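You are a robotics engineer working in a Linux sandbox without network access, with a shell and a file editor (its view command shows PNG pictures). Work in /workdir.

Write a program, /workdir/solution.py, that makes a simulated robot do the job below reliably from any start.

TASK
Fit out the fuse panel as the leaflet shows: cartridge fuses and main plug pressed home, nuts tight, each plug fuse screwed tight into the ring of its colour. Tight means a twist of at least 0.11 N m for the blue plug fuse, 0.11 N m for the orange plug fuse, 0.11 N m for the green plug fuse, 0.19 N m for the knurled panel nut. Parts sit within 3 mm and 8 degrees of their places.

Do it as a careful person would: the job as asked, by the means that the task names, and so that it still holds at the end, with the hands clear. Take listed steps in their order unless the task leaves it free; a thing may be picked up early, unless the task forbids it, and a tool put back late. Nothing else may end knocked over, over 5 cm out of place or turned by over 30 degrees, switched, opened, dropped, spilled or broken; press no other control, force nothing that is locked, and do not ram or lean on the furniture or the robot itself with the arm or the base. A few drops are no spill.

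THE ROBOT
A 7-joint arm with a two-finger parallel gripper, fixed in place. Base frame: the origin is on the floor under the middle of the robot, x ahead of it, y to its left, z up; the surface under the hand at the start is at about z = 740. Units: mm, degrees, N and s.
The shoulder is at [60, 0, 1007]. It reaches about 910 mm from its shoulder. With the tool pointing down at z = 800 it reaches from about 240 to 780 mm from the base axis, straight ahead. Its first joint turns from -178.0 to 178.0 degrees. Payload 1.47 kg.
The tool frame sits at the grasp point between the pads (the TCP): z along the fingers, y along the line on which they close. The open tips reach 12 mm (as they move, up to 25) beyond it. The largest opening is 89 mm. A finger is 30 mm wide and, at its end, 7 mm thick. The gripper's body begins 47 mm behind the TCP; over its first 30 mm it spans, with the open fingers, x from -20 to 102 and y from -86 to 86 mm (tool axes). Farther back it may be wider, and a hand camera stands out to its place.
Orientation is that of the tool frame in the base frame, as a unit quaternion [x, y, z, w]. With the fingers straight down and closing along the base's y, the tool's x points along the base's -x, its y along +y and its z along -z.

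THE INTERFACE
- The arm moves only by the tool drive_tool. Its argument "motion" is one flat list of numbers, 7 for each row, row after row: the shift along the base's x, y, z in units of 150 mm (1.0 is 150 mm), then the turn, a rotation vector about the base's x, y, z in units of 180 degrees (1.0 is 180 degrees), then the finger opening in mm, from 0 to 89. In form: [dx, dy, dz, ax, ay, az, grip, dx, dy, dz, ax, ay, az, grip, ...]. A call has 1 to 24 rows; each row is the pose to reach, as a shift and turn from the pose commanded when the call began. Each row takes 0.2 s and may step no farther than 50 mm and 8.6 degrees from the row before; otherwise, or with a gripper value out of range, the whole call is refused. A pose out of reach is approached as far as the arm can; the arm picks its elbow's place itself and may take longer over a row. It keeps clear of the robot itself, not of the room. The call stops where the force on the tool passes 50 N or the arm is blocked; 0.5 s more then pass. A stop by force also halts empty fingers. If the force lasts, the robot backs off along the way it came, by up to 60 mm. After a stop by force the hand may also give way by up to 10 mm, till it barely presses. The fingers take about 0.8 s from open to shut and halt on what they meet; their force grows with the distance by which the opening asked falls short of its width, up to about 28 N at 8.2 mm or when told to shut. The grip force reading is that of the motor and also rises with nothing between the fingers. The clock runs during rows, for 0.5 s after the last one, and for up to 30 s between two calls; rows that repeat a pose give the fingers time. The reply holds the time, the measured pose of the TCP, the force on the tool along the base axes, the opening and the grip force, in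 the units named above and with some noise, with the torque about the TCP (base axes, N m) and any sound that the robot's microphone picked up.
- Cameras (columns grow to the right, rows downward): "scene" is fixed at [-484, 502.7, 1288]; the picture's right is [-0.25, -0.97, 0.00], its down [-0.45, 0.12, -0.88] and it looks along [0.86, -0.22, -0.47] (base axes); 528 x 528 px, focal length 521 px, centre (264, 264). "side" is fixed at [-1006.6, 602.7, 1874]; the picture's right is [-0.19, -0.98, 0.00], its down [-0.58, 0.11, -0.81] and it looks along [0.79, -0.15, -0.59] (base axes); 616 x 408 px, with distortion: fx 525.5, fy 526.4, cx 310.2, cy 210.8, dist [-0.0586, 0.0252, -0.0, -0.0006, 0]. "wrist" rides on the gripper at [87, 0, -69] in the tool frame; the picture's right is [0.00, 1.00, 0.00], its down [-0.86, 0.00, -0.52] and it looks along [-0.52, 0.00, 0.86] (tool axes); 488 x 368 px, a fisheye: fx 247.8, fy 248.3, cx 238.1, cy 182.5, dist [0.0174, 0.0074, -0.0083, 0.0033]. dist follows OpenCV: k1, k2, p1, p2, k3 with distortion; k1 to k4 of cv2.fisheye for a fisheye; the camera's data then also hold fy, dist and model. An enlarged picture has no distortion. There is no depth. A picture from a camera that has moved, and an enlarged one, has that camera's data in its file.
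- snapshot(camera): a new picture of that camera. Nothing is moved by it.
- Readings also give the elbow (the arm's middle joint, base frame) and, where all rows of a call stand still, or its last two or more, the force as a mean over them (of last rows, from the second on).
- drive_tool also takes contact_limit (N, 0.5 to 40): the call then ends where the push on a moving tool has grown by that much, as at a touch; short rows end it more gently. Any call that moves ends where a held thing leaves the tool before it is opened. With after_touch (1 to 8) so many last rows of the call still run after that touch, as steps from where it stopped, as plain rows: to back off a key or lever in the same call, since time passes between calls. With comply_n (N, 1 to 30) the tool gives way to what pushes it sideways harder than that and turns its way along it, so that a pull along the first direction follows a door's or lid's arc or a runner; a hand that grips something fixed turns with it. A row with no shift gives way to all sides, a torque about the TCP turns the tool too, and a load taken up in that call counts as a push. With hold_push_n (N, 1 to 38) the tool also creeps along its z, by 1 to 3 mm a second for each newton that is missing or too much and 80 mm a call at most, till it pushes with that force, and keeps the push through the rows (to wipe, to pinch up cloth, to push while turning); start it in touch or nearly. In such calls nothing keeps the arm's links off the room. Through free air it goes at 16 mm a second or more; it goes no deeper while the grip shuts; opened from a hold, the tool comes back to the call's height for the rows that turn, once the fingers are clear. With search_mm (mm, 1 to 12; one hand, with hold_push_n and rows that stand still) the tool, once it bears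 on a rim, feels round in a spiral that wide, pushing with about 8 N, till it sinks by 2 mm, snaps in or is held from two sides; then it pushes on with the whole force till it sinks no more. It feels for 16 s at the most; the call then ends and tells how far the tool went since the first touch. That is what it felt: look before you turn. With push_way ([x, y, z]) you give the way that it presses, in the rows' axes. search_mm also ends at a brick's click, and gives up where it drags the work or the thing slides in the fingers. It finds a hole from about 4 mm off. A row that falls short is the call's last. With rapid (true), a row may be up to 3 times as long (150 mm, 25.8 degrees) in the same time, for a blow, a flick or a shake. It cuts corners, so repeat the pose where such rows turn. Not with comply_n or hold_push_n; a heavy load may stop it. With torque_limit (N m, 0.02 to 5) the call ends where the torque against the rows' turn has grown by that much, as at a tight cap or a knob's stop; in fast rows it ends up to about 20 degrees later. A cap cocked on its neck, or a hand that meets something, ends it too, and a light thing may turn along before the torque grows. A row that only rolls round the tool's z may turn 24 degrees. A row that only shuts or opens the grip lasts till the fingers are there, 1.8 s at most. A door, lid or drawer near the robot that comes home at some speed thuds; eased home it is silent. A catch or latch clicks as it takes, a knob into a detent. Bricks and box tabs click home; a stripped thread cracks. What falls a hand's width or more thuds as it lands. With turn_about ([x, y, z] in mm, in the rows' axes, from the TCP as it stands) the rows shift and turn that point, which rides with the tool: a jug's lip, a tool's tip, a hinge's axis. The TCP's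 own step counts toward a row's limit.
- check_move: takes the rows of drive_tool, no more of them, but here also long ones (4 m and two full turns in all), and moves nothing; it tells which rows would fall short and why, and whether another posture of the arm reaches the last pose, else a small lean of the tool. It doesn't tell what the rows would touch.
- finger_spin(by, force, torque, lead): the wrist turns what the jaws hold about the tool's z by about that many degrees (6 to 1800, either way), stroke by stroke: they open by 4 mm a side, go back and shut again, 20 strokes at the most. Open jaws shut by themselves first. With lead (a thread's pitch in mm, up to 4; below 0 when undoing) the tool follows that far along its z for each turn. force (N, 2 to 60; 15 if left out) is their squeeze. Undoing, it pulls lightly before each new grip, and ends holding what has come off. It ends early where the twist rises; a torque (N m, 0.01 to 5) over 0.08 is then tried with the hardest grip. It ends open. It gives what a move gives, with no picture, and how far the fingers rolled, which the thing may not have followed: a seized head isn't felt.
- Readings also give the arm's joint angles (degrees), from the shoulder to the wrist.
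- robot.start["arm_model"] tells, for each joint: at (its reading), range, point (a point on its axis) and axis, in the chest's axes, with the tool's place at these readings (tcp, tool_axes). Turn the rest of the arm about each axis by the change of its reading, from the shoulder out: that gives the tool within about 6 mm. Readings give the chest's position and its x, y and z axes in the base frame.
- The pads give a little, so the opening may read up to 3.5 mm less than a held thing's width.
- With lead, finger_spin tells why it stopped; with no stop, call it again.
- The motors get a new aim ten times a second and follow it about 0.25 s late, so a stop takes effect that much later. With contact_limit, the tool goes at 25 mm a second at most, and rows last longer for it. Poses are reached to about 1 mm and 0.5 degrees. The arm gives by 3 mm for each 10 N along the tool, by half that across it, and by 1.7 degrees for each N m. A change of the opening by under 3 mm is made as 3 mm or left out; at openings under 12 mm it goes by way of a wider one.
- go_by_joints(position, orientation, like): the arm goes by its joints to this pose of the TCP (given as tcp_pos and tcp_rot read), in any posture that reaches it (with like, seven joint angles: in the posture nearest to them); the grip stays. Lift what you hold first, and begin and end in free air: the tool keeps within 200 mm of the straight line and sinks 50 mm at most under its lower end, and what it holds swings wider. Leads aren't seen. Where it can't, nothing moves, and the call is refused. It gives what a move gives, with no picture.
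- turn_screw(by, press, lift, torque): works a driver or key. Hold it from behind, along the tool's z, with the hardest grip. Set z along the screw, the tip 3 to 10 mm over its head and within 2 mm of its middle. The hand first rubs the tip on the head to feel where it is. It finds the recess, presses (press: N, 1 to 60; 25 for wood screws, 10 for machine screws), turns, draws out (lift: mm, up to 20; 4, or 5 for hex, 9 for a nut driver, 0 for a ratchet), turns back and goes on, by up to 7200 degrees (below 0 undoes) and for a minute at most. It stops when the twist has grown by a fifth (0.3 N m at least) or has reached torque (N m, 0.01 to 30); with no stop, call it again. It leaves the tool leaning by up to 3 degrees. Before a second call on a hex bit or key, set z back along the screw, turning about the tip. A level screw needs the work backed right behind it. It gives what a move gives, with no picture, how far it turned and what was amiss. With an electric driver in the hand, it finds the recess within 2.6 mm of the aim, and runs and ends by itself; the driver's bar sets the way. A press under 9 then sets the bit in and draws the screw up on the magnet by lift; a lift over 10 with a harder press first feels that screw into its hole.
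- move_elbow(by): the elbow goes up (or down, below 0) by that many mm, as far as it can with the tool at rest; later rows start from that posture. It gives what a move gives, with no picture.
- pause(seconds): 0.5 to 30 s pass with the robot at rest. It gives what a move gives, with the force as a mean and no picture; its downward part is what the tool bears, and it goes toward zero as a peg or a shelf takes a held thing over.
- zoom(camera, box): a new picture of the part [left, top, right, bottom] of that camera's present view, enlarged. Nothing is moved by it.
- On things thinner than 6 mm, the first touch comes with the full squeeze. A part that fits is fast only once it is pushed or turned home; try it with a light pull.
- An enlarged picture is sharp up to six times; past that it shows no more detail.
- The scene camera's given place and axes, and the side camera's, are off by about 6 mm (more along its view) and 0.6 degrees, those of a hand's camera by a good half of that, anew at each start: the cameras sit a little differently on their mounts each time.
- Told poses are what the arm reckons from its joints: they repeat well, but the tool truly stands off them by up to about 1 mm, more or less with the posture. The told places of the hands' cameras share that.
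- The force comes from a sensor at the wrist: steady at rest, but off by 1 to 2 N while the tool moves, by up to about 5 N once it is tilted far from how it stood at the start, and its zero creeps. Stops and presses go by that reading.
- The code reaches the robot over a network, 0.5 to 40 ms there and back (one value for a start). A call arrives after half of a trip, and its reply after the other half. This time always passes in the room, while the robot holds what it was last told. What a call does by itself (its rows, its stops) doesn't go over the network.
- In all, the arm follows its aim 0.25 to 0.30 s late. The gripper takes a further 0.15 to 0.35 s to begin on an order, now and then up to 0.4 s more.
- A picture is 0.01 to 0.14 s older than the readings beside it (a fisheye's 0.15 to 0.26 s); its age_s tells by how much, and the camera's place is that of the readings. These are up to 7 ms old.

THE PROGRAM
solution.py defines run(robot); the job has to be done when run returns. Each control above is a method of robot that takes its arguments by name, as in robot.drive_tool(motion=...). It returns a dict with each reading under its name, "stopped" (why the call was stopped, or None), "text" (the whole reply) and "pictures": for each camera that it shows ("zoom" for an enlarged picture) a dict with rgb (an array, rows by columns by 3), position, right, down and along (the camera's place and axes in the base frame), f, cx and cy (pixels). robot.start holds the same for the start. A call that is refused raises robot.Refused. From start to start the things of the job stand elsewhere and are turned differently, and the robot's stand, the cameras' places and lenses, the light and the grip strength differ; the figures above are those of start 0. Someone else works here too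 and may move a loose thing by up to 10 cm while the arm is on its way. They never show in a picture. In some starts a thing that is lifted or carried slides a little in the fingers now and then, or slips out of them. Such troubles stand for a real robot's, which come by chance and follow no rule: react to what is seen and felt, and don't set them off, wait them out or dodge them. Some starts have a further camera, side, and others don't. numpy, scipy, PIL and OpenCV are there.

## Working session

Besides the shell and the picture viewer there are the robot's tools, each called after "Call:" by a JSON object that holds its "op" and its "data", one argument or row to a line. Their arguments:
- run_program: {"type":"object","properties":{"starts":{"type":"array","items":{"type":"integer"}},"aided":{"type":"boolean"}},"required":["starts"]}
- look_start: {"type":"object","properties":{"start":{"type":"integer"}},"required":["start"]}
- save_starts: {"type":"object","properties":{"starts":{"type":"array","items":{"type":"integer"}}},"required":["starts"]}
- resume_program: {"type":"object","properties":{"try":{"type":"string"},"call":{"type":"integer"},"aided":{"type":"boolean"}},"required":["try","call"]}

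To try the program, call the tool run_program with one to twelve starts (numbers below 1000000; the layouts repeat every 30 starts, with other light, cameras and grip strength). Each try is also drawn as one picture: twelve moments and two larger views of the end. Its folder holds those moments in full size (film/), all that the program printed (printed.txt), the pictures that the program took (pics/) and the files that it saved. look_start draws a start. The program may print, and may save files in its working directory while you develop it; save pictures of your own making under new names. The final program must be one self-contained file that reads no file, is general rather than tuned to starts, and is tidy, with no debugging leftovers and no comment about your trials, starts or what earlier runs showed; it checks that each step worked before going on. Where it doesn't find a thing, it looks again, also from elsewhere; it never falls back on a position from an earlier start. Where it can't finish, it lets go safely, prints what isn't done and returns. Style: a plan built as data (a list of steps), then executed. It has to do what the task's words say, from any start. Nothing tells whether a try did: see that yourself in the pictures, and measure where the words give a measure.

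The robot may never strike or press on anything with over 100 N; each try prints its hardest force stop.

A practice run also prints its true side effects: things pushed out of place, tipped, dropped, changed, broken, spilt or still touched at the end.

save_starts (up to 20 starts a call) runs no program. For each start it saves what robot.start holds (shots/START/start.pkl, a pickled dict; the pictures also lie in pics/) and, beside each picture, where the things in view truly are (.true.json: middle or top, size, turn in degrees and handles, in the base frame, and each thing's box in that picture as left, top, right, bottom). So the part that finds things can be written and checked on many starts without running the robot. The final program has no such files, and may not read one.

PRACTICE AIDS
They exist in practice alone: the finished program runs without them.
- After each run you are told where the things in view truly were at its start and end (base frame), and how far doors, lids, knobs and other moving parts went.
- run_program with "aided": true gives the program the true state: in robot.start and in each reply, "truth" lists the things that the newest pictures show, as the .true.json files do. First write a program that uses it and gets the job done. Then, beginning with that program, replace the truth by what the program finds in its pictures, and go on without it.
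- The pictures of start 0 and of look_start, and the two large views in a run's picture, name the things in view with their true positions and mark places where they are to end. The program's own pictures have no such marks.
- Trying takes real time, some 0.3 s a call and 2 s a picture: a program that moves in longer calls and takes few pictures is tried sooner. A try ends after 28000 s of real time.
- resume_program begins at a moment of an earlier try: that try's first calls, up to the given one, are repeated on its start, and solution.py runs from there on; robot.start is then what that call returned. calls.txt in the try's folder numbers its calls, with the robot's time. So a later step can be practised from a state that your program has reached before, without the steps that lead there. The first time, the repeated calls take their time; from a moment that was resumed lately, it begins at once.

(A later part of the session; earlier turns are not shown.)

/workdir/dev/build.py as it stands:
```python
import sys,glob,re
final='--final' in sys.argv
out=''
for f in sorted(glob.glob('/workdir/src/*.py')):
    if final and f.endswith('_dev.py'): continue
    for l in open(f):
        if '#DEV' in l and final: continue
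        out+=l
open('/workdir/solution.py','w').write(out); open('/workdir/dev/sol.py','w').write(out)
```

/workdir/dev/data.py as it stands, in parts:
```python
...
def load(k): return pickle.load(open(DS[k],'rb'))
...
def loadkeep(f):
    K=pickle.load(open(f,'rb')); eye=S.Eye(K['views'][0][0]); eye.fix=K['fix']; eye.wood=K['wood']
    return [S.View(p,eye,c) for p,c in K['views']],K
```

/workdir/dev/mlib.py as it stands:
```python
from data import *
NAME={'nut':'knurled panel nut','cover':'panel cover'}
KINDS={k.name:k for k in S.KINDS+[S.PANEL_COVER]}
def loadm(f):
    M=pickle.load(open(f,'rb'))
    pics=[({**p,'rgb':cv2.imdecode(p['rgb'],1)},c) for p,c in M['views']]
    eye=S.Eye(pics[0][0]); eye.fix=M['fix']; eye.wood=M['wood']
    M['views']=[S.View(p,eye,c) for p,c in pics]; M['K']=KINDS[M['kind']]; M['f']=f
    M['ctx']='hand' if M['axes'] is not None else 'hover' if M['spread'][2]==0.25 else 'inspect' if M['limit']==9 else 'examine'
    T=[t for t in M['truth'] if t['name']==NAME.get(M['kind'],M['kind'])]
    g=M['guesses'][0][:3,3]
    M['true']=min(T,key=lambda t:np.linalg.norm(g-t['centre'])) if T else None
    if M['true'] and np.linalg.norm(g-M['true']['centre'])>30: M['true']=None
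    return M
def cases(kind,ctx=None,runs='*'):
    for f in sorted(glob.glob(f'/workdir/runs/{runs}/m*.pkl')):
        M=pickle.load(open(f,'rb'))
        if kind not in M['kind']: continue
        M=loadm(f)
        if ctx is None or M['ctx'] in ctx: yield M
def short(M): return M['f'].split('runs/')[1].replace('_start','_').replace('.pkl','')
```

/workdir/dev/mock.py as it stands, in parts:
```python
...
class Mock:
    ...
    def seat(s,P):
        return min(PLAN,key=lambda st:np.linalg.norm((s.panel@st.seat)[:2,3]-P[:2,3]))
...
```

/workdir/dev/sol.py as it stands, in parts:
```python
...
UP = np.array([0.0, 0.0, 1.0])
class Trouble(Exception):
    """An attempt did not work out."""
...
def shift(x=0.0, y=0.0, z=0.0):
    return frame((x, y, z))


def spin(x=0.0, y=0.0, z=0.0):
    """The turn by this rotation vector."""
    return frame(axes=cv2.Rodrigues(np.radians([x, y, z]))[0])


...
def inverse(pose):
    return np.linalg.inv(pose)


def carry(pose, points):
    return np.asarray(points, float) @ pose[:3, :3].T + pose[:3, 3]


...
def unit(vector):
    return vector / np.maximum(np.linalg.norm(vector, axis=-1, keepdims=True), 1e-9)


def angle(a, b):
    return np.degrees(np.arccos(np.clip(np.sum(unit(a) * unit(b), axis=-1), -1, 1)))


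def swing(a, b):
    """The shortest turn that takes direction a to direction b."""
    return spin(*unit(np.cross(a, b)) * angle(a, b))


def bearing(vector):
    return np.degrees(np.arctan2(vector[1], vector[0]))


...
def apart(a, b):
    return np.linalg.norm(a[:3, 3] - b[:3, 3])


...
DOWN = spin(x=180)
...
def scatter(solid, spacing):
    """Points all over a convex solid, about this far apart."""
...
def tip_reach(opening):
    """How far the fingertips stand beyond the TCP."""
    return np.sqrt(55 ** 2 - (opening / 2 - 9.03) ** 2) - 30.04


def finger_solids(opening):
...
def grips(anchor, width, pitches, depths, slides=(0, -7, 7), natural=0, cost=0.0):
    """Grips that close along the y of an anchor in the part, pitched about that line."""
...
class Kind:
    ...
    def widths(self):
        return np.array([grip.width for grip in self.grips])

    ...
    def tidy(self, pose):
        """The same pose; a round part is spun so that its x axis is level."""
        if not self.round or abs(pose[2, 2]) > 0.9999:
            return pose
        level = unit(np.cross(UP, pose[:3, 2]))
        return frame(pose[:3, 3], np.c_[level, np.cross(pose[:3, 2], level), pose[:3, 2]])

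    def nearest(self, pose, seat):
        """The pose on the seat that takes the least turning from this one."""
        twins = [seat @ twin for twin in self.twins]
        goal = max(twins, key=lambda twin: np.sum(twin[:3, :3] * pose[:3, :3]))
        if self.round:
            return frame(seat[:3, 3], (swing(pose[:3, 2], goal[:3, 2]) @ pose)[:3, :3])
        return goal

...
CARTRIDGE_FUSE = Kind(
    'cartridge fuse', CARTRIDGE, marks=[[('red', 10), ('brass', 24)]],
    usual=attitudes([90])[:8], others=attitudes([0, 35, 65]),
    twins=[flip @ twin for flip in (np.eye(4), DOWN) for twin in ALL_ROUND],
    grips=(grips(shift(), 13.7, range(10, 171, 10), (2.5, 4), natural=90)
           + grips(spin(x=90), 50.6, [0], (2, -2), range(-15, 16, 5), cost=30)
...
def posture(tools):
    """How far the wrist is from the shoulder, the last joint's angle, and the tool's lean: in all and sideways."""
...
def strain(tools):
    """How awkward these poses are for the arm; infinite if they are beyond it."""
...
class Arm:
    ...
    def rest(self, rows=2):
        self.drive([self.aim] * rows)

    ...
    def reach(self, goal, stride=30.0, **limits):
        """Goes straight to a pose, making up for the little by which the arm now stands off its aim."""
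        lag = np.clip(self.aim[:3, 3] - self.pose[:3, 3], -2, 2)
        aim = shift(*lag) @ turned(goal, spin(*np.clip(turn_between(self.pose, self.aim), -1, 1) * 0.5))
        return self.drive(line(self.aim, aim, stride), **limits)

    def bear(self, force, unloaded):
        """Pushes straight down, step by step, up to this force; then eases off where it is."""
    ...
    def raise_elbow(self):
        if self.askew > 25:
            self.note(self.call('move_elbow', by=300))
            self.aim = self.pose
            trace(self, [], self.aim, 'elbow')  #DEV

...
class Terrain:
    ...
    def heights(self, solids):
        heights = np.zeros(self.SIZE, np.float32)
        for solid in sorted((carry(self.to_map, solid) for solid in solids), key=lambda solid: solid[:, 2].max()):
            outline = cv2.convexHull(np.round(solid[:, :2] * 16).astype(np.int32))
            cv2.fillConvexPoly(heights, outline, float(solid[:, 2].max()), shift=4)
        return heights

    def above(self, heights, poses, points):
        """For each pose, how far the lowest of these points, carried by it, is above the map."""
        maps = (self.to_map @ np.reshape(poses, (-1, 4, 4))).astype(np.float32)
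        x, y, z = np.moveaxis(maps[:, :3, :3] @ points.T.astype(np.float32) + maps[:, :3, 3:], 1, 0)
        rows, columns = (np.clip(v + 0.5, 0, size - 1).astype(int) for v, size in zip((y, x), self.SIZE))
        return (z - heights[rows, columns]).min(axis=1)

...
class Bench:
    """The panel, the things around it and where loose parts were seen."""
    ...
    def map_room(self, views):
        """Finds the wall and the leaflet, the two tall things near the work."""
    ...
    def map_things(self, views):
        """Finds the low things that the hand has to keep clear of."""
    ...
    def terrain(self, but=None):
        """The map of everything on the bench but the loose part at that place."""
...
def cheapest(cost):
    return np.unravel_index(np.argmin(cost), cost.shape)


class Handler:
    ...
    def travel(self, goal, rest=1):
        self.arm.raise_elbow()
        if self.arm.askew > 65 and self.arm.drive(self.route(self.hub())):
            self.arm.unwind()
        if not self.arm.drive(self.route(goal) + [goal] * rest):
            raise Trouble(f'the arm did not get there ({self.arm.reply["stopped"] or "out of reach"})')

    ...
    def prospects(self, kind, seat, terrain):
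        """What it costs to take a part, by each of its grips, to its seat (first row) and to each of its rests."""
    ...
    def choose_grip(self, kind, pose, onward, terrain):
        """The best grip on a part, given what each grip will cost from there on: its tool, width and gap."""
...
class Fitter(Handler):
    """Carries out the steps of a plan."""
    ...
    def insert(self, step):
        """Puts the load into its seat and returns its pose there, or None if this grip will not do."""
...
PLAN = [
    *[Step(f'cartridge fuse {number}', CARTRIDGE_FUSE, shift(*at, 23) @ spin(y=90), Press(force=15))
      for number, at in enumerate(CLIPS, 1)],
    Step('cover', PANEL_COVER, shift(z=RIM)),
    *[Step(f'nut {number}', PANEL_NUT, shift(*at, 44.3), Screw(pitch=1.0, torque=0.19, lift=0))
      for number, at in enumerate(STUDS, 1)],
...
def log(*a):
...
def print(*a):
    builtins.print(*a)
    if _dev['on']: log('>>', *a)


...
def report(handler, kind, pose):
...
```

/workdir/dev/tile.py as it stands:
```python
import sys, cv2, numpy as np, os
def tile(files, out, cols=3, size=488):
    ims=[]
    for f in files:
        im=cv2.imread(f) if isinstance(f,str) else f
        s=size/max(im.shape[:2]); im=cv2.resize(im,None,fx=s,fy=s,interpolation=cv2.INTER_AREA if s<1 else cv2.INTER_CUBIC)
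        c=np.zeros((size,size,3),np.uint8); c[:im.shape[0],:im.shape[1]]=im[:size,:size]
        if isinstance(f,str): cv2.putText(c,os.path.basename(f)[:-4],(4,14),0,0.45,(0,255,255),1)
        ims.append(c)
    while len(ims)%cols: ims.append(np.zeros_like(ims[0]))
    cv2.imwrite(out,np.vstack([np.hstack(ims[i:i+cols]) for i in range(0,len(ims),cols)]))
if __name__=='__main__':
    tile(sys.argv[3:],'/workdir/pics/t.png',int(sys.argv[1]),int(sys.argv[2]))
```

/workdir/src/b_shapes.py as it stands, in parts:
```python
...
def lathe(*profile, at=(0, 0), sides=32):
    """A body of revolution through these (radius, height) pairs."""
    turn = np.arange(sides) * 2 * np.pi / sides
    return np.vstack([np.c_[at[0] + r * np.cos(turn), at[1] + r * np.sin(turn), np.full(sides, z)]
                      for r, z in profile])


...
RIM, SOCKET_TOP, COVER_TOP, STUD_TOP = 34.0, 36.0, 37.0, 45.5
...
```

```bash
cd /workdir/dev; cat > z1.py <<'EOF'
from data import *
import itertools
from sol import shift,spin,slab,carry,DOWN,UP,unit,tip_reach
ZOO={'32a':((-122.5,-51.4,14),(.98,-.19,0)),'33':((-93.1,-1.3,17),(1,.01,0)),'34':((-135.8,-35.3,14),(.23,-.97,0)),'36a':((-121.4,-49.6,14),(.97,-.23,0)),
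'38a':((-110.1,54.4,14),(1,0,0)),'32b':((-114,54.1,14),(1,0,0)),'36b':((-124.2,-47,16),(.91,-.41,.09)),'38b':((-136.4,35.6,14),(.17,.98,0)),'40':((-42.8,-51.2,14),(.98,.21,0)),
'wall45':((-45,56,14),(1,0,0)),'wall96':((-96,56,14),(1,0,0)),'lane':((-8,30,14),(0,1,0))}
def pose_of(c,d): return shift(*c)@S.swing(UP,unit(np.array(d,float)))
class Fine(S.Terrain): STEP,CORNER,SIZE=0.5,np.array([-220.,-130.]),(520,880)
T=Fine(np.eye(4),S.PANEL_SOLIDS)
H=cv2.dilate(T.heights(S.PANEL_SOLIDS),np.ones((3,3),np.uint8))
def cloud(op): return np.vstack([S.scatter(s,3) for s in S.finger_solids(op)[:4]])
def rooms(tools,op,vertical):
    c=cloud(op); c=c[c[:,2]>tip_reach(op)-36]; r=np.concatenate([T.above(H,tools[i:i+500],c) for i in range(0,len(tools),500)])
    if not vertical:
        ok=np.where(r>.3)[0]
        for back in (4,8,14,22):
            if len(ok): r[ok]=np.minimum(r[ok],T.above(H,tools[ok]@shift(z=-back),c))
    return r
def side():
    for roll,pitch,along,slide,depth in itertools.product(range(0,360,10),range(30,91,10),range(-22,23,4),(0,8,13),(0.5,)):
        yield (roll,pitch,along,slide,depth),spin(z=roll)@shift(z=along)@spin(y=pitch)@DOWN@shift(slide,0,depth-tip_reach(13.7))
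        yield (roll,-pitch,-along,slide,depth),DOWN@spin(z=roll)@shift(z=along)@spin(y=pitch)@DOWN@shift(slide,0,depth-tip_reach(13.7))
def end():
    for roll,slide,depth in itertools.product(range(0,360,5),np.arange(-19.5,20,1.5),range(-4,3)):
        over=7-np.hypot(max(0,abs(slide)-15),max(0,-depth))
        if over>=2.9: yield (roll,slide,depth,over),spin(z=roll)@spin(x=90)@DOWN@shift(slide,0,depth-tip_reach(50.6))
G={'side':(13.7,*zip(*side())),'end':(50.6,*zip(*end()))}
def feas(P,gap=4,vertical=False,kinds=G):
    out=[]
    for n in kinds:
        w,par,holds=G[n]; tools=P@np.array(holds); lean=S.angle(tools[:,:3,2],-UP); idx=np.where(lean<50)[0]
        r=rooms(tools[idx],w+gap,vertical); ok=idx[r>.3]
        if len(ok): b=ok[np.argmin(lean[ok])]; out.append(f'{n} n{len(ok)} lean{lean[b]:.0f} {np.round(par[b],1)}')
    return out
if __name__=='__main__':
    for k,(c,d) in ZOO.items():
        print(k,'along',feas(pose_of(c,d)),'| vert',feas(pose_of(c,d),vertical=True))
EOF
time python3 z1.py
```

```text
32a along [] | vert []
33 along ['side n9 lean30 [180.  -60.   -2.    8.    0.5]'] | vert ['side n11 lean30 [180.  -60.   -2.    8.    0.5]']
34 along [] | vert []
36a along [] | vert []
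38a along [] | vert []
32b along [] | vert []
36b along [] | vert []
38b along [] | vert []
40 along [] | vert []
wall45 along ['end n5 lean15 [255.  15.  -4.   3.]'] | vert ['end n5 lean15 [255.  15.  -4.   3.]']
wall96 along ['end n5 lean15 [255.  15.  -4.   3.]'] | vert ['end n5 lean15 [255.  15.  -4.   3.]']
lane along ['side n105 lean0 [ 90.  -90.   14.    0.    0.5]'] | vert ['side n111 lean0 [ 90.  -90.   14.    0.    0.5]']
real	0m4.367s
user	0m3.598s
sys	0m0.762s
```

```bash
cd /workdir; cat > /tmp/e1.py <<'EOF'
import sys; sys.path.insert(0,'/workdir/dev'); from ed import sub
sub('d', '''PANEL_COVER = Kind(
''', '''CARTRIDGE_TOUCHES = np.array([grip.tool for along in (-18, 0, 18) for grip in
                              grips(shift(z=along) @ spin(x=90), 0, (0, 5, 10), (-7,), range(-14, 15, 2))])
PANEL_COVER = Kind(
''')
sub('g', 
'''given what each grip will cost from there on: its tool, width and gap."""''', '''given what each grip will cost from there on: its cost, tool, width and gap."""''',
'''        if not np.isfinite(cost.min()):
            raise Trouble(f'the {kind.name} cannot be gripped where it lies')
        gap, grip, twin = cheapest(cost)
''', '''        gap, grip, twin = cheapest(cost)
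''',
'return tools[grip, twin], widths[grip], gaps[gap]', '''return cost.min(), tools[grip, twin], widths[grip], gaps[gap]

    def draw_out(self, pose, onward, terrain):
        """Slides a hemmed-in cartridge along the case, under the shut fingertips, to where it can be gripped."""
        arm, kind, ways = self.arm, CARTRIDGE_FUSE, []
        tools = (pose @ np.array(kind.twins)[:, None] @ CARTRIDGE_TOUCHES).reshape(-1, 4, 4)
        tools = tools[np.isfinite(strain(tools))]
        for sense in (-1, 1):
            effort = strain(tools) + posture(tools)[2]
            for distance in range(0, 101, 3):
                way = shift(*sense * distance * self.bench.panel[:3, 0])
                room = terrain.room(way @ tools, 0, terrain.tight)
                effort += np.where(room > 0.8, strain(way @ tools) / 30, np.inf)
                if np.isinf(effort).all() or terrain.above(terrain.tight, way @ pose, lathe((0, -18), (0, 18)))[0] < 2:
                    break
                cost = self.choose_grip(kind, way @ pose, onward, terrain)[0]
                ways.append((cost + distance / 2, tools[np.argmin(effort)], way))
        cost, tool, way = min(ways, key=lambda entry: entry[0], default=(np.inf, None, None))
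        log('draw out', cost, None if way is None else (way[:3, 3], posture(tool), carry(inverse(tool), pose[:3, 3])))  #DEV
        if not np.isfinite(cost):
            return
        arm.fingers(0)
        self.travel(tool @ shift(z=-self.STANDOFF), rest=0)
        arm.reach(tool @ shift(z=-8), 6, contact_limit=4)
        unloaded = arm.force
        arm.reach(tool @ shift(z=3), 1.5, contact_limit=3)
        log('  touched', carry(inverse(tool), arm.pose[:3, 3]))  #DEV
        if apart(arm.pose, tool) < 3:
            arm.reach(way @ shift(z=-1.5) @ arm.bear(1, unloaded), 4, contact_limit=8)
            log('  drawn', carry(inverse(way @ tool), arm.pose[:3, 3]), arm.force - unloaded)  #DEV
        arm.reach(arm.pose @ shift(z=-25), 10)
        self.bench.lost.append((way @ pose)[:3, 3])''',
'''        tool, width, gap = self.choose_grip(kind, pose, prospects.min(axis=0), terrain)
''', '''        cost, tool, width, gap = self.choose_grip(kind, pose, prospects.min(axis=0), terrain)
        if not np.isfinite(cost):
            if kind is CARTRIDGE_FUSE:
                self.draw_out(pose, prospects.min(axis=0), terrain)
            raise Trouble(f'the {kind.name} cannot be gripped where it lies')
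''')
sub('z', '''        drops.remove(hit[0]); arm.raise_elbow(); rows''', '''        if len(hit[0]) > 2:
            drops.remove(hit[0]); x, y, z, yaw = hit[0][1:]; load = fitter.load
            at = fitter.bench.panel @ shift(x, y, z) @ spin(z=yaw) @ inverse(shift(*PLAN[[s.title for s in PLAN].index(title)].seat[:3, 3])) @ PLAN[[s.title for s in PLAN].index(title)].seat
            tool = load.kind.nearest(goal @ load.held, at) @ inverse(load.held)
            travel(shift(z=20) @ tool); arm.reach(tool, 3, contact_limit=3); arm.rest()
            log('TEST DROP', report(fitter, load.kind, arm.pose @ load.held))
            arm.fingers(arm.width + 6); arm.reach(shift(z=25) @ arm.pose); arm.fingers(0)
            raise Trouble('test drop')
        drops.remove(hit[0]); arm.raise_elbow(); rows''',
'''    if 'only' in plan:''', '''    if 'pick' in plan: drops += plan['pick'][int(os.getcwd().split('start')[-1].split('/')[0]) % len(plan['pick'])] if 'start' in os.getcwd() else plan['pick'][int(rng.integers(len(plan['pick'])))]
    if 'only' in plan:''')
EOF
python3 /tmp/e1.py; python3 dev/build.py; head -1 runs/020_start40/log.txt; cat > dev/h11.py <<'EOF'
from mlib import *
from z1 import ZOO,pose_of
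K=S.CARTRIDGE_FUSE
class Stop(Exception): pass
class A:
    stance=np.zeros(6)
    def fingers(s,o): raise Stop
L=S.log
S.log=lambda *a: print('    ',*[np.round(v,1) if not isinstance(v,(str,tuple,type(None))) else v for v in a]) if a[0]=='draw out' else None
for run in ('020_start40','020_start41'):
    d=f'/workdir/runs/{run}'
    views,Kp=loadkeep(sorted(glob.glob(d+'/k*_survey.pkl'))[0]); [v.cover.pop() for v in views]
    h=S.Fitter.__new__(S.Fitter); h.arm=A(); h.bad_grips=[]; h.bench=b=S.Bench(Kp['panel']); b.map_room(views); b.map_things(views)
    T=b.terrain(); on=h.prospects(K,b.panel@S.PLAN[0].seat,T).min(0)
    for k,(c,dr) in ZOO.items():
        pose=K.tidy(b.panel@pose_of(c,dr)); t0=time.time()
        c,tool,w,g=h.choose_grip(K,pose,on,T); print(k,'direct %.0f'%c,w,g)
        if not np.isfinite(c):
            try: h.draw_out(pose,on,T)
            except Stop: pass
    print(time.time()-t0)
EOF
cd dev; python3 h11.py | sed 's/np.float64//g; s/array//g' | cut -c1-170
```

```text
0/0 drops [] /workdir/runs/020_start40
32a direct inf 13.7 16
     draw out 111.2 (([ 38.11, -38.26,   0.  ]), ((360.8020849759634), (21.577365064842343), (14.999999999999996), (5.299311752204559)), ([-14.  ,   0.  ,  31.21]))
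33 direct 260 13.7 16
34 direct inf 13.7 16
     draw out inf None
36a direct inf 13.7 16
     draw out 109.7 (([ 35.99, -36.13,   0.  ]), ((361.5375631488822), (23.90345298185155), (14.999999999999996), (5.846337525460768)), ([-12.  ,   0.  ,  31.21]))
38a direct inf 13.7 16
     draw out 242.2 (([ 33.87, -34.01,   0.  ]), ((363.26437728158623), (7.82085709376824), (45.000000000000014), (3.919525119109096)), ([-14.  , -18.  ,  31.21]))
32b direct inf 13.7 16
     draw out 237.6 (([ 38.11, -38.26,   0.  ]), ((363.43983168954406), (8.364300770454802), (45.000000000000014), (4.193276063429423)), ([-14.  , -18.  ,  31.21]))
36b direct inf 13.7 16
     draw out inf (([ 0., -0.,  0.]), ((434.0941548621569), (32.062066583905654), (5.152511050881895), (4.359953142602848)), ([-14.  , -18.  ,  31.21]))
38b direct inf 13.7 16
     draw out inf None
40 direct inf 13.7 16
     draw out inf (([ 0., -0.,  0.]), ((415.65865784499755), (-13.243811788641267), (0.0), (1.4210854715202004e-14)), ([ -6.  , -18.  ,  31.21]))
wall45 direct inf 13.7 16
     draw out 218.1 (([-10.59,  10.63,  -0.  ]), ((499.05929051105784), (-0.9277156347451108), (0.0), (2.842170943040401e-14)), ([ 14.  , -18.  ,  31.21]))
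wall96 direct inf 13.7 16
     draw out 228.6 (([ 25.41, -25.51,   0.  ]), ((358.1040703654861), (6.455105471344514), (49.999999999999986), (3.185268137338042)), ([-14.  , -18.  ,  31.21]))
lane direct inf 13.7 16
     draw out 32.2 (([-6.35,  6.38, -0.  ]), ((488.0446250898481), (-93.49065928037811), (0.0), (0.0)), ([ 6.  ,  0.  , 31.21]))
1.569864273071289
32a direct inf 13.7 16
     draw out 260.7 (([ 38.1 , -38.27,   0.  ]), ((518.8091739407425), (23.777890287915074), (14.999999999999996), (5.816995608540367)), ([-14.  ,   0.  ,  31.21]))
33 direct 291 13.7 16
34 direct inf 13.7 16
     draw out inf None
36a direct inf 13.7 16
     draw out 259.3 (([ 35.98, -36.14,   0.  ]), ((519.5747160203128), (26.124565567167135), (14.999999999999996), (6.361603464653982)), ([-12.  ,  -0.  ,  31.21]))
38a direct inf 13.7 16
     draw out inf (([ 0., -0.,  0.]), ((631.3921321437628), (8.471544900726526), (4.999999999999992), (0.732937519689898)), ([ 14.  , -18.  ,  31.21]))
32b direct inf 13.7 16
     draw out inf (([ 0., -0.,  0.]), ((631.6955858180976), (8.779550917674005), (4.999999999999992), (0.7593863845605853)), ([ 14.  , -18.  ,  31.21]))
36b direct inf 13.7 16
     draw out inf (([ 0., -0.,  0.]), ((591.0207670938516), (34.68203033072679), (5.152511050881895), (4.229599032357456)), ([-14.  , -18.  ,  31.21]))
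38b direct inf 13.7 16
     draw out inf None
40 direct inf 13.7 16
     draw out inf (([ 0., -0.,  0.]), ((566.8885870251092), (-8.414319460496257), (0.0), (1.4210854715202004e-14)), ([ -6.  , -18.  ,  31.21]))
wall45 direct inf 13.7 16
     draw out inf (([ 0., -0.,  0.]), ((602.9300395602535), (3.3747659414675946), (9.999999999999975), (0.5768252042403645)), ([ 14.  , -18.  ,  31.21]))
wall96 direct inf 13.7 16
     draw out inf (([ 0., -0.,  0.]), ((633.5715840498666), (8.7568021977635), (4.999999999999992), (0.7574336427001356)), ([14.  ,  0.  , 31.21]))
lane direct inf 13.7 16
     draw out 156.4 (([-2.12,  2.13, -0.  ]), ((619.2352539574491), (-88.78134194993682), (0.0), (0.0)), ([ 8.  , 18.  , 31.21]))
1.1488916873931885
```

```bash
cd /workdir; cat > /tmp/e1.py <<'EOF'
import sys; sys.path.insert(0,'/workdir/dev'); from ed import sub
sub('b', "(63 * side, 66 * side), (0, RIM)", "(63 * side, 68 * side), (0, RIM)", "(149 * side, 152 * side), (-66, 66), (0, RIM)", "(149 * side, 154 * side), (-66, 66), (0, RIM)")
sub('e', '''        firm = self.heights(solids)
''', '''        self.bare = firm = self.heights(solids)
''',
'''        room = np.min([self.room(tools, width, self.tight),
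                       *[self.room(tools @ shift(z=-back), width + gap, self.tight) for back in (0, 12, 30, 55)]], 0)
''', '''        firm = self.tight if gap > 5 else self.bare
        room = np.min([self.room(tools, width, firm),
                       *[self.room(tools @ shift(z=-back), width + gap, firm) for back in (0, 12, 30, 55)]], 0)
''')
sub('g', '''                room = terrain.room(way @ tools, 0, terrain.tight)
                effort += np.where(room > 0.8, strain(way @ tools) / 30, np.inf)
                if np.isinf(effort).all() or terrain.above(terrain.tight, way @ pose, lathe((0, -18), (0, 18)))[0] < 2:
''', '''                effort += np.where(terrain.room(way @ tools, 0, terrain.bare) > 0.8, strain(way @ tools) / 30, np.inf)
                effort += 5 * (terrain.room(way @ tools, 0, terrain.tight) < 0.8)
                if np.isinf(effort).all() or terrain.above(terrain.bare, way @ pose, lathe((0, -18), (0, 18)))[0] < 2:
''', "gaps, penalties = (16, 8, 5), (0, 16, 80)", "gaps, penalties = (16, 8, 6, 5), (0, 16, 60, 120)")
EOF
python3 /tmp/e1.py; python3 dev/build.py; cd dev; sed -i "s/^S.log=.*/S.log=lambda *a: print('     %.0f'%a[1], a[2] and (np.linalg.norm(a[2][0]).round(), np.round(a[2][1]), a[2][2].round())) if a[0]=='draw out' else None/" h11.py; python3 h11.py | sed 's/np.float64//g; s/array//g' | cut -c1-170 | awk '/direct/{printf "\n"} {printf "%s", $0}'
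```

```text
32a direct inf 13.7 16     111 ((54.0), ([361.,  22.,  15.,   5.]), ([-14.,   0.,  31.]))
33 direct 260 13.7 16
34 direct inf 13.7 16     inf None
36a direct inf 13.7 16     110 ((51.0), ([362.,  24.,  15.,   6.]), ([-12.,   0.,  31.]))
38a direct inf 13.7 16     242 ((48.0), ([363.,   8.,  45.,   4.]), ([-14., -18.,  31.]))
32b direct inf 13.7 16     238 ((54.0), ([363.,   8.,  45.,   4.]), ([-14., -18.,  31.]))
36b direct inf 13.7 16     inf ((0.0), ([434.,  32.,   5.,   4.]), ([-14., -18.,  31.]))
38b direct inf 13.7 16     inf ((0.0), ([525., -71.,  15.,  14.]), ([12., -0., 31.]))
40 direct inf 13.7 16     inf ((0.0), ([416., -13.,   0.,   0.]), ([ -6., -18.,  31.]))
wall45 direct 381 50.6 5
wall96 direct 382 50.6 5
lane direct 186 13.7 50.16291594505310059
32a direct inf 13.7 16     261 ((54.0), ([519.,  24.,  15.,   6.]), ([-14.,   0.,  31.]))
33 direct 291 13.7 16
34 direct inf 13.7 16     inf None
36a direct inf 13.7 16     259 ((51.0), ([520.,  26.,  15.,   6.]), ([-12.,  -0.,  31.]))
38a direct inf 13.7 16     inf ((0.0), ([631.,   8.,   5.,   1.]), ([ 14., -18.,  31.]))
32b direct inf 13.7 16     inf ((0.0), ([632.,   9.,   5.,   1.]), ([ 14., -18.,  31.]))
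36b direct inf 13.7 16     inf ((0.0), ([591.,  35.,   5.,   4.]), ([-14., -18.,  31.]))
38b direct inf 13.7 16     inf None
40 direct inf 13.7 16     inf ((0.0), ([567.,  -8.,   0.,   0.]), ([ -6., -18.,  31.]))
wall45 direct inf 13.7 16     inf ((0.0), ([603.,   3.,  10.,   1.]), ([ 14., -18.,  31.]))
wall96 direct inf 13.7 16     inf ((0.0), ([634.,   9.,   5.,   1.]), ([14.,  0., 31.]))
lane direct 240 13.7 50.11231589317321777
```

```bash
cd /workdir; cat > /tmp/e1.py <<'EOF'
import sys; sys.path.insert(0,'/workdir/dev'); from ed import sub
sub('d', '''CARTRIDGE_TOUCHES = ...PANEL_COVER = Kind(
''', '''PANEL_COVER = Kind(
''')
sub('g', '''        arm, kind, ways = self.arm, CARTRIDGE_FUSE, []
...        cost, tool, way = min(ways''', '''        arm, kind, panel, ways = self.arm, CARTRIDGE_FUSE, self.bench.panel, []
        flat = shift(*pose[:3, 3] + (7 + tip_reach(0)) * UP) @ spin(z=bearing(panel[:3, 0]))
        asides = np.arange(-8, 9)
        tools = min((flat @ spin(z=turn) @ DOWN for turn in (0, 180)), key=strain) @ [shift(y=y) for y in asides]
        for sense in (-1, 1):
            effort = np.abs(asides) * 1.0
            for distance in range(0, 101, 3):
                way = shift(*sense * distance * panel[:3, 0])
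                effort += np.where(terrain.room(way @ tools, 0, terrain.bare) > 0.8, strain(way @ tools) / 30, np.inf)
                effort += 5 * (terrain.room(way @ tools, 0, terrain.tight) < 0.8)
                if np.isinf(effort).all() or terrain.above(terrain.bare, way @ pose, lathe((0, -18), (0, 18)))[0] < 2:
                    break
                cost = self.choose_grip(kind, way @ pose, onward, terrain)[0]
                ways.append((cost + distance / 2, tools[np.argmin(effort)], way))
        cost, tool, way = min(ways''')
EOF
python3 /tmp/e1.py; python3 dev/build.py; cd dev; python3 h11.py | sed 's/np.float64//g; s/array//g' | cut -c1-170 | awk '/direct/{printf "\n"} {printf "%s", $0}'; cat > drops.json <<'EOF'
{"*": {"only": ["cartridge fuse 1"], "attempts": 5, "pick": [[["cartridge fuse 1",-114,53,52,0]], [["cartridge fuse 1",-118,-52,52,-8]], [["cartridge fuse 1",-43,-50,52,12]], [["cartridge fuse 1",-93,-1,52,0]]]}}
EOF
```

```text
32a direct inf 13.7 16     111 ((54.0), ([418., 100.,   0.,   0.]), ([-0.,  5., 31.]))
33 direct 260 13.7 16
34 direct inf 13.7 16     inf None
36a direct inf 13.7 16     110 ((51.0), ([418., 100.,   0.,   0.]), ([-0.,  3., 31.]))
38a direct inf 13.7 16     242 ((48.0), ([508.,  97.,   0.,   0.]), ([-0., -8., 31.]))
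32b direct inf 13.7 16     238 ((54.0), ([509.,  98.,   0.,   0.]), ([ 0., -7., 31.]))
36b direct inf 13.7 16     inf ((0.0), ([418., 100.,   0.,   0.]), ([ 0.,  0., 31.]))
38b direct inf 13.7 16     inf None
40 direct inf 13.7 16     inf ((0.0), ([410.,  91.,   0.,   0.]), ([-0.,  4., 31.]))
wall45 direct 381 50.6 5
wall96 direct 382 50.6 5
lane direct 186 13.7 50.19448041915893555
32a direct inf 13.7 16     261 ((54.0), ([575., 102.,   0.,   0.]), ([-0.,  5., 31.]))
33 direct 291 13.7 16
34 direct inf 13.7 16     inf None
36a direct inf 13.7 16     259 ((51.0), ([575., 102.,   0.,   0.]), ([-0.,  3., 31.]))
38a direct inf 13.7 16     inf None
32b direct inf 13.7 16     inf None
36b direct inf 13.7 16     inf ((0.0), ([575., 102.,   0.,   0.]), ([-0.,  0., 31.]))
38b direct inf 13.7 16     inf None
40 direct inf 13.7 16     inf ((0.0), ([563.,  95.,   0.,   0.]), ([ 0.,  4., 31.]))
wall45 direct inf 13.7 16     inf None
wall96 direct inf 13.7 16     inf None
lane direct 240 13.7 50.12066960334777832
```

Call:
{"op": "run_program", "data": {
  "starts": [32,33,34,35],
  "aided": true
}}

```text
start 32: the program ran to its end; ended at 368 s after 191 calls; force stops 0; side effects: none; picture: runs/022_start32/film.png
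truly, at the start (base frame, mm): panel cover middle [378.0, 267.0, 751.0], turned -38.0 degrees; cartridge fuse middle [248.0, 489.0, 761.0], turned -45.0 degrees; cartridge fuse middle [282.0, 523.0, 761.0], turned -45.0 degrees; knurled panel nut middle [189.0, 362.0, 747.0], turned 38.0 degrees; knurled panel nut middle [169.0, 566.0, 747.0], turned -173.0 degrees; blue plug fuse middle [701.0, 87.0, 758.0], turned -140.0 degrees; orange plug fuse middle [751.0, 128.0, 758.0], turned -14.0 degrees; green plug fuse middle [567.0, 78.0, 758.0], turned -114.0 degrees; blue plug fuse middle [712.0, 227.0, 758.0], turned -20.0 degrees; main plug middle [485.0, 610.0, 762.0], turned -119.0 degrees; fuse panel middle [499.0, 385.0, 763.0], turned -45.0 degrees; fuse parts board middle [269.0, 509.0, 752.0], turned -45.0 degrees
truly, at the end (base frame, mm): panel cover middle [378.0, 267.0, 751.0], turned -38.0 degrees; cartridge fuse middle [249.0, 489.0, 761.0], turned -45.0 degrees; cartridge fuse middle [482.0, 472.0, 754.0], turned -45.0 degrees; knurled panel nut middle [189.0, 362.0, 747.0], turned 38.0 degrees; knurled panel nut middle [169.0, 566.0, 747.0], turned -173.0 degrees; blue plug fuse middle [701.0, 87.0, 758.0], turned -140.0 degrees; orange plug fuse middle [751.0, 128.0, 758.0], turned -14.0 degrees; green plug fuse middle [567.0, 78.0, 758.0], turned -114.0 degrees; blue plug fuse middle [712.0, 227.0, 758.0], turned -20.0 degrees; main plug middle [485.0, 610.0, 762.0], turned -119.0 degrees; fuse panel middle [499.0, 385.0, 763.0], turned -45.0 degrees; fuse parts board middle [269.0, 510.0, 752.0], turned -45.0 degrees; drilled fuse block middle [622.0, 156.0, 751.0], turned -45.0 degrees; fuse panel leaflet middle [741.0, 478.0, 873.0],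 turned -57.0 degrees
truly, parts that move: green mailer right inner wall turns from 90 (shut) to 0 (open) degrees: -0 at the start, -0 to -0 on the way, -0 at the end; green mailer right wall top turns from 90 (shut) to 0 (open) degrees: -0 at the start, -0 to -0 on the way, -0 at the end; green mailer right outer wall turns from 90 (shut) to 0 (open) degrees: -0 at the start, -0 to -0 on the way, -0 at the end; green mailer right front ear turns from 90 (shut) to 0 (open) degrees: -0 at the start, -0 to -0 on the way, -0 at the end; green mailer right back ear turns from 90 (shut) to 0 (open) degrees: 0 at the start, 0 to 0 on the way, 0 at the end; green mailer right lid wing turns from 90 (shut) to 0 (open) degrees: 0 at the start, 0 to 0 on the way, 0 at the end
cartridge fuse 1: test drop
cartridge fuse 1: the cartridge fuse cannot be gripped where it lies
cartridge fuse 1: the cartridge fuse cannot be gripped where it lies
cartridge fuse 1: the cartridge fuse cannot be gripped where it lies
cartridge fuse 1: the cartridge fuse cannot be gripped where it lies
not done: cartridge fuse 1

start 33: the program ran to its end; ended at 385 s after 189 calls; force stops 0; side effects: none; picture: runs/022_start33/film.png
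truly, at the start (base frame, mm): panel cover middle [379.0, 184.0, 751.0], turned -45.0 degrees; cartridge fuse middle [242.0, 435.0, 761.0], turned -45.0 degrees; cartridge fuse middle [276.0, 469.0, 761.0], turned -45.0 degrees; knurled panel nut middle [339.0, 618.0, 747.0], turned 3.0 degrees; knurled panel nut middle [193.0, 285.0, 747.0], turned -112.0 degrees; blue plug fuse middle [663.0, -14.0, 758.0], turned 12.0 degrees; orange plug fuse middle [748.0, 137.0, 758.0], turned 97.0 degrees; green plug fuse middle [594.0, -37.0, 758.0], turned 38.0 degrees; blue plug fuse middle [700.0, 181.0, 758.0], turned -36.0 degrees; main plug middle [240.0, 543.0, 762.0], turned 164.0 degrees; fuse parts board middle [263.0, 456.0, 752.0], turned -45.0 degrees; fuse panel middle [499.0, 315.0, 763.0], turned -45.0 degrees; fuse panel leaflet middle [670.0, 483.0, 873.0], turned -46.0 degrees
truly, at the end (base frame, mm): panel cover middle [379.0, 184.0, 751.0], turned -45.0 degrees; cartridge fuse middle [242.0, 435.0, 761.0], turned -45.0 degrees; cartridge fuse middle [378.0, 360.0, 754.0], turned -51.0 degrees; knurled panel nut middle [339.0, 618.0, 747.0], turned 3.0 degrees; knurled panel nut middle [193.0, 285.0, 747.0], turned -112.0 degrees; blue plug fuse middle [663.0, -14.0, 758.0], turned 12.0 degrees; orange plug fuse middle [748.0, 137.0, 758.0], turned 97.0 degrees; green plug fuse middle [594.0, -37.0, 758.0], turned 38.0 degrees; blue plug fuse middle [700.0, 181.0, 758.0], turned -36.0 degrees; main plug middle [240.0, 543.0, 762.0], turned 164.0 degrees; fuse panel middle [499.0, 315.0, 763.0], turned -45.0 degrees; fuse parts board middle [263.0, 456.0, 752.0], turned -45.0 degrees; drilled fuse block middle [622.0, 85.0, 751.0], turned -45.0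 degrees; fuse panel leaflet middle [670.0, 483.0, 873.0], turned -46.0 degrees
truly, parts that move: green mailer right inner wall turns from 90 (shut) to 0 (open) degrees: -0 at the start, -0 to -0 on the way, -0 at the end; green mailer right wall top turns from 90 (shut) to 0 (open) degrees: -0 at the start, -0 to -0 on the way, -0 at the end; green mailer right outer wall turns from 90 (shut) to 0 (open) degrees: -0 at the start, -0 to -0 on the way, -0 at the end; green mailer right front ear turns from 90 (shut) to 0 (open) degrees: -0 at the start, -0 to -0 on the way, -0 at the end; green mailer right back ear turns from 90 (shut) to 0 (open) degrees: 0 at the start, 0 to 0 on the way, 0 at the end
cartridge fuse 1: test drop
cartridge fuse 1: the cartridge fuse cannot be gripped where it lies
cartridge fuse 1: the cartridge fuse cannot be gripped where it lies
cartridge fuse 1: the cartridge fuse cannot be gripped where it lies
cartridge fuse 1: the cartridge fuse cannot be gripped where it lies
not done: cartridge fuse 1

start 34: the program ran to its end; ended at 312 s after 158 calls; force stops 0; side effects: none; picture: runs/022_start34/film.png
truly, at the start (base frame, mm): panel cover middle [368.0, 256.0, 751.0], turned -45.0 degrees; cartridge fuse middle [242.0, 467.0, 761.0], turned -41.0 degrees; cartridge fuse middle [273.0, 503.0, 761.0], turned -41.0 degrees; knurled panel nut middle [70.0, 532.0, 747.0], turned -42.0 degrees; knurled panel nut middle [198.0, 621.0, 747.0], turned -99.0 degrees; blue plug fuse middle [499.0, 90.0, 758.0], turned -87.0 degrees; orange plug fuse middle [727.0, 106.0, 758.0], turned 19.0 degrees; green plug fuse middle [562.0, 43.0, 758.0], turned -175.0 degrees; blue plug fuse middle [752.0, 213.0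, 758.0], turned 71.0 degrees; main plug middle [332.0, 671.0, 762.0], turned -139.0 degrees; drilled fuse block middle [622.0, 156.0, 751.0], turned -45.0 degrees
truly, at the end (base frame, mm): panel cover middle [368.0, 256.0, 751.0], turned -45.0 degrees; cartridge fuse middle [433.0, 381.0, 754.0], turned -33.0 degrees; cartridge fuse middle [273.0, 503.0, 761.0], turned -41.0 degrees; knurled panel nut middle [70.0, 532.0, 747.0], turned -42.0 degrees; knurled panel nut middle [198.0, 621.0, 747.0], turned -99.0 degrees; blue plug fuse middle [499.0, 90.0, 758.0], turned -87.0 degrees; orange plug fuse middle [727.0, 106.0, 758.0], turned 19.0 degrees; green plug fuse middle [562.0, 43.0, 758.0], turned -175.0 degrees; blue plug fuse middle [752.0, 213.0, 758.0], turned 71.0 degrees; main plug middle [332.0, 671.0, 762.0], turned -139.0 degrees; fuse panel middle [499.0, 385.0, 763.0], turned -45.0 degrees; fuse parts board middle [261.0, 489.0, 752.0], turned -41.0 degrees; drilled fuse block middle [622.0, 156.0, 751.0], turned -45.0 degrees; fuse panel leaflet middle [641.0, 563.0, 873.0], turned -59.0 degrees
truly, parts that move: green mailer right inner wall turns from 90 (shut) to 0 (open) degrees: -0 at the start, -0 to -0 on the way, -0 at the end; green mailer right wall top turns from 90 (shut) to 0 (open) degrees: -0 at the start, -0 to -0 on the way, -0 at the end; green mailer right outer wall turns from 90 (shut) to 0 (open) degrees: -0 at the start, -0 to -0 on the way, -0 at the end; green mailer right front ear turns from 90 (shut) to 0 (open) degrees: -0 at the start, -0 to -0 on the way, -0 at the end; green mailer right back ear turns from 90 (shut) to 0 (open) degrees: 0 at the start, 0 to 0 on the way, 0 at the end
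cartridge fuse 1: test drop
cartridge fuse 1: the cartridge fuse cannot be gripped where it lies
cartridge fuse 1: the cartridge fuse cannot be gripped where it lies
cartridge fuse 1: the cartridge fuse cannot be gripped where it lies
cartridge fuse 1: the cartridge fuse cannot be gripped where it lies
not done: cartridge fuse 1

start 35: the program ran to its end; ended at 232 s after 133 calls; force stops 0; side effects: none; picture: runs/022_start35/film.png
truly, at the start (base frame, mm): panel cover middle [342.0, 372.0, 751.0], turned -40.0 degrees; cartridge fuse middle [234.0, 614.0, 761.0], turned -42.0 degrees; cartridge fuse middle [266.0, 650.0, 761.0], turned -42.0 degrees; knurled panel nut middle [141.0, 679.0, 747.0], turned -81.0 degrees; knurled panel nut middle [60.0, 688.0, 747.0], turned -129.0 degrees; blue plug fuse middle [666.0, 365.0, 758.0], turned -21.0 degrees; orange plug fuse middle [562.0, 83.0, 758.0], turned -42.0 degrees; green plug fuse middle [725.0, 326.0, 758.0], turned 178.0 degrees; blue plug fuse middle [526.0, 151.0, 758.0], turned -50.0 degrees; main plug middle [207.0, 526.0, 770.0], turned -56.0 degrees; fuse parts board middle [253.0, 636.0, 752.0], turned -42.0 degrees; green mailer right inner wall middle [3.0, 786.0, 741.0], turned to -0.0 degrees (shut 90.0, open 0.0); green mailer right front ear middle [-115.0, 787.0, 741.0], turned to -0.0 degrees (shut 90.0, open 0.0)
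truly, at the end (base frame, mm): panel cover middle [342.0, 372.0, 751.0], turned -40.0 degrees; cartridge fuse middle [413.0, 579.0, 763.0], turned 135.0 degrees; cartridge fuse middle [267.0, 650.0, 761.0], turned -42.0 degrees; knurled panel nut middle [141.0, 679.0, 747.0], turned -81.0 degrees; knurled panel nut middle [60.0, 688.0, 747.0], turned -129.0 degrees; blue plug fuse middle [666.0, 365.0, 758.0], turned -21.0 degrees; orange plug fuse middle [562.0, 83.0, 758.0], turned -42.0 degrees; green plug fuse middle [725.0, 326.0, 758.0], turned 178.0 degrees; blue plug fuse middle [526.0, 151.0, 758.0], turned -50.0 degrees; main plug middle [207.0, 527.0, 770.0], turned -56.0 degrees; fuse panel middle [463.0, 491.0, 763.0], turned -45.0 degrees; fuse parts board middle [254.0, 636.0, 752.0], turned -42.0 degrees; drilled fuse block middle [588.0, 262.0, 751.0], turned -45.0 degrees; fuse panel leaflet middle [686.0, 596.0, 873.0], turned -39.0 degrees
truly, parts that move: green mailer right inner wall turns from 90 (shut) to 0 (open) degrees: -0 at the start, -0 to -0 on the way, -0 at the end; green mailer right front ear turns from 90 (shut) to 0 (open) degrees: -0 at the start, -0 to -0 on the way, -0 at the end; green mailer right wall top turns from 90 (shut) to 0 (open) degrees: -0 at the start, -0 to -0 on the way, -0 at the end; green mailer right outer wall turns from 90 (shut) to 0 (open) degrees: -0 at the start, -0 to -0 on the way, -0 at the end; green mailer right back ear turns from 90 (shut) to 0 (open) degrees: 0 at the start, 0 to 0 on the way, 0 at the end
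cartridge fuse 1: test drop
done: cartridge fuse 1
```

```bash
cd /workdir; cat > dev/dr.sh <<'EOF'
#!/bin/bash
for d in /workdir/runs/$1*; do echo "## $(basename $d)"; awk '/draw out/{print; p=0; next} /grip cost/{g=$0; next} /hover|>> /{if(g!="" && g!~/cost inf/ && $0~/hover/) print g; g=""} {print}' $d/log.txt | grep -E "DROP|examine|draw out|grip cost|touched|drawn|>> |set down|in hand|left the tool" | awk '/TEST DROP|>> [^d]/{p=1} />> done/{p=0; print} p' | awk '/examine/{e=$0; next} {if(e!=""){print e; e=""} print}' | sed -e 's#/[0-9]* # #' -e 's/  */ /g' -e 's/np.float64//g; s/array//g; s/cartridge fuse//g; s/\(\.[0-9]\)[0-9]*/\1/g; s/ posture.*//' | grep -v "test drop" | cut -c1-${2:-130}; done
EOF
bash dev/dr.sh 022
```

```text
## 022_start32
87 TEST DROP at [-114.9 52.7 51.9] tilt 90.1 err [173. -18.5 31.1] t8
132 examine  0.5 at [-115.2 52.1 14.6] tilt 89.9 err [0.3 0.8 0.9] t1
132 draw out 241.1 (([ 38.1, -38.2, 0. ]), ((559.3), (97.0), (0.0), (0.0)), ([-0. , -5. , 31.2]))
152 touched [-0.3 -0.2 1.0]
156 drawn [-1.7 0.2 1.3] [-2.1 1.3 3.7]
157 >>  1: the  cannot be gripped where it lies
201 examine  0.6 at [-85.2 50.2 14.2] tilt 89.8 err [0.1 0.5 0.4] t11
201 draw out 215.7 (([ 16.9, -16.9, 0. ]), ((556.6), (94.3), (0.0), (0.0)), ([-0. , -3. , 31.2]))
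222 touched [-0.5 -1.0 0.6]
225 drawn [-1.9 -1.3 0.7] [-1.6 1.4 3.4]
226 >>  1: the  cannot be gripped where it lies
269 examine  0.7 at [-83.1 50.1 13.7] tilt 90.4 err [ 0.4 -0.1 -0.1] t11
269 draw out 225.3 (([ 14.8, -14.8, 0. ]), ((556.3), (94.2), (0.0), (0.0)), ([ 0. , -3. , 31.2]))
290 touched [ 0.0 -0.3 0.1]
293 drawn [-0.4 -1.8 0.2] [-1.5 1.2 3.6]
294 >>  1: the  cannot be gripped where it lies
336 examine  0.6 at [-79.6 49.6 13.5] tilt 90.3 err [-0.5 0.3 -0.3] t11
336 draw out 220.2 (([ 12.7, -12.7, 0. ]), ((555.6), (93.8), (0.0), (0.0)), ([-0. , -3. , 31.2]))
357 touched [ 0.5 -1.2 -0.1]
360 drawn [-0.4 -1.3 -0.1] [-1.2 1.6 3.5]
361 >>  1: the  cannot be gripped where it lies
368 >> not done:  1
## 022_start33
87 TEST DROP at [-118. -52.1 52.1] tilt 90.1 err [ 101.6 -107.7 31.5] t8
132 examine  0.8 at [-118.5 -52.3 13.8] tilt 89.8 err [-0.7 0. 0.1] t11
132 draw out 110.9 (([ 36.0, -36.0, 0. ]), ((411.3), (93.6), (0.0), (0.0)), ([ 0. , 6. , 31.2]))
155 touched [0.8 0.1 0.4]
160 drawn [ 0.2 -0.3 1.5] [0.2 0. 0.5]
161 >>  1: the  cannot be gripped where it lies
205 examine  0.8 at [-117.8 -52.7 14.2] tilt 89.8 err [-0.6 0.2 0.6] t11
205 draw out 102.3 (([ 38.2 , -38.1, 0. ]), ((410.8), (93.5), (0.0), (0.0)), ([-0. , 6. , 31.2]))
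228 touched [-0.8 -0.8 0.9]
232 drawn [-0.4 -1.0 2.3] [-0.4 0.4 0. ]
234 >>  1: the  cannot be gripped where it lies
277 examine  0.8 at [-118.2 -52.9 14.2] tilt 89.9 err [-0.6 0. 0.6] t11
277 draw out 107.2 (([ 33.9, -33.9, 0. ]), ((410.7), (93.5), (0.0), (0.0)), ([-0. , 6. , 31.2]))
300 touched [ 0.2 -0.2 0.8]
304 drawn [ 0.6 -1.2 2.3] [ 0.2 0.1 -0.2]
306 >>  1: the  cannot be gripped where it lies
348 examine  0.9 at [-117.4 -53.5 13.9] tilt 90.3 err [-0.7 0. 0.2] t11
348 draw out 102.7 (([ 38.2 , -38.1, 0. ]), ((411.6), (93.5), (0.0), (0.0)), ([-0. , 7. , 31.2]))
372 touched [-0.2 -0.6 0.6]
377 drawn [-0.0 -0.5 2.5] [ 0.1 -0.1 -0.3]
378 >>  1: the  cannot be gripped where it lies
385 >> not done:  1
## 022_start34
89 TEST DROP at [-43.2 -50.4 51.8] tilt 90.1 err [ 159.4 -122.3 31.1] t8
137 examine  0.7 at [-42.8 -49.7 14.7] tilt 90.2 err [0.1 0.1 0.9] t16
137 draw out inf (([ 0., -0., 0.]), ((461.0), (90.5), (0.0), (0.0)), ([ 0. , 3. , 31.2]))
137 >>  1: the  cannot be gripped where it lies
189 examine  0.8 at [-42.9 -49.8 14.1] tilt 90.2 err [-0. 0.1 0.3] t16
189 draw out inf (([ 0., -0., 0.]), ((460.9), (90.5), (0.0), (0.0)), ([-0. , 3. , 31.2]))
189 >>  1: the  cannot be gripped where it lies
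240 examine  0.8 at [-42.4 -49.7 14.4] tilt 90.1 err [ 0.1 -0.2 0.6] t16
240 draw out inf (([ 0., -0., 0.]), ((460.8), (90.5), (0.0), (0.0)), ([-0. , 3. , 31.2]))
240 >>  1: the  cannot be gripped where it lies
292 examine  0.7 at [-43. -49.7 14.2] tilt 89.8 err [-0.1 0.2 0.5] t16
292 draw out inf (([ 0., -0., 0.]), ((460.9), (90.6), (0.0), (0.0)), ([ 0. , 3. , 31.2]))
292 >>  1: the  cannot be gripped where it lies
312 >> not done:  1
## 022_start35
84 TEST DROP at [-93.3 -0.7 52.6] tilt 90.1 err [131.5 -92.4 31.8] t8
129 examine  0.9 at [-93.6 0.4 17.3] tilt 89.8 err [-0.2 0.2 0.5] t16
129 grip cost 418.1 onward 170.0 width 13.7 gap 5 pitch 50.0
154 in hand  0.8 [ 0.0 0.0 0.1 0.2 -1.2 -0.2] held [-14.0 0.0 18.5] at [ 209. -149.5 35.1] tilt 88.6 err [-0. -0.1 0.3] t14
158 set down at [ 209.5 -149.1 25.9] tilt 89.9 err [ 0.6 -0.2 -8.9] t14
177 examine  0.9 at [ 209.9 -150.5 20.7] tilt 55.0 err [ 0.9 -0.3 0.9] t36
177 grip cost 20.7 onward -2.3 width 13.7 gap 16 pitch 90.0
196 in hand  1.0 [-0.5 0.0 -0.8 0. -0.3 0.1] held [-1.0 0.0 21.1] at [-96.4 26.6 57.3] tilt 90.2 err [-0.5 0.7 0.5] t13
226 >> done:  1
```

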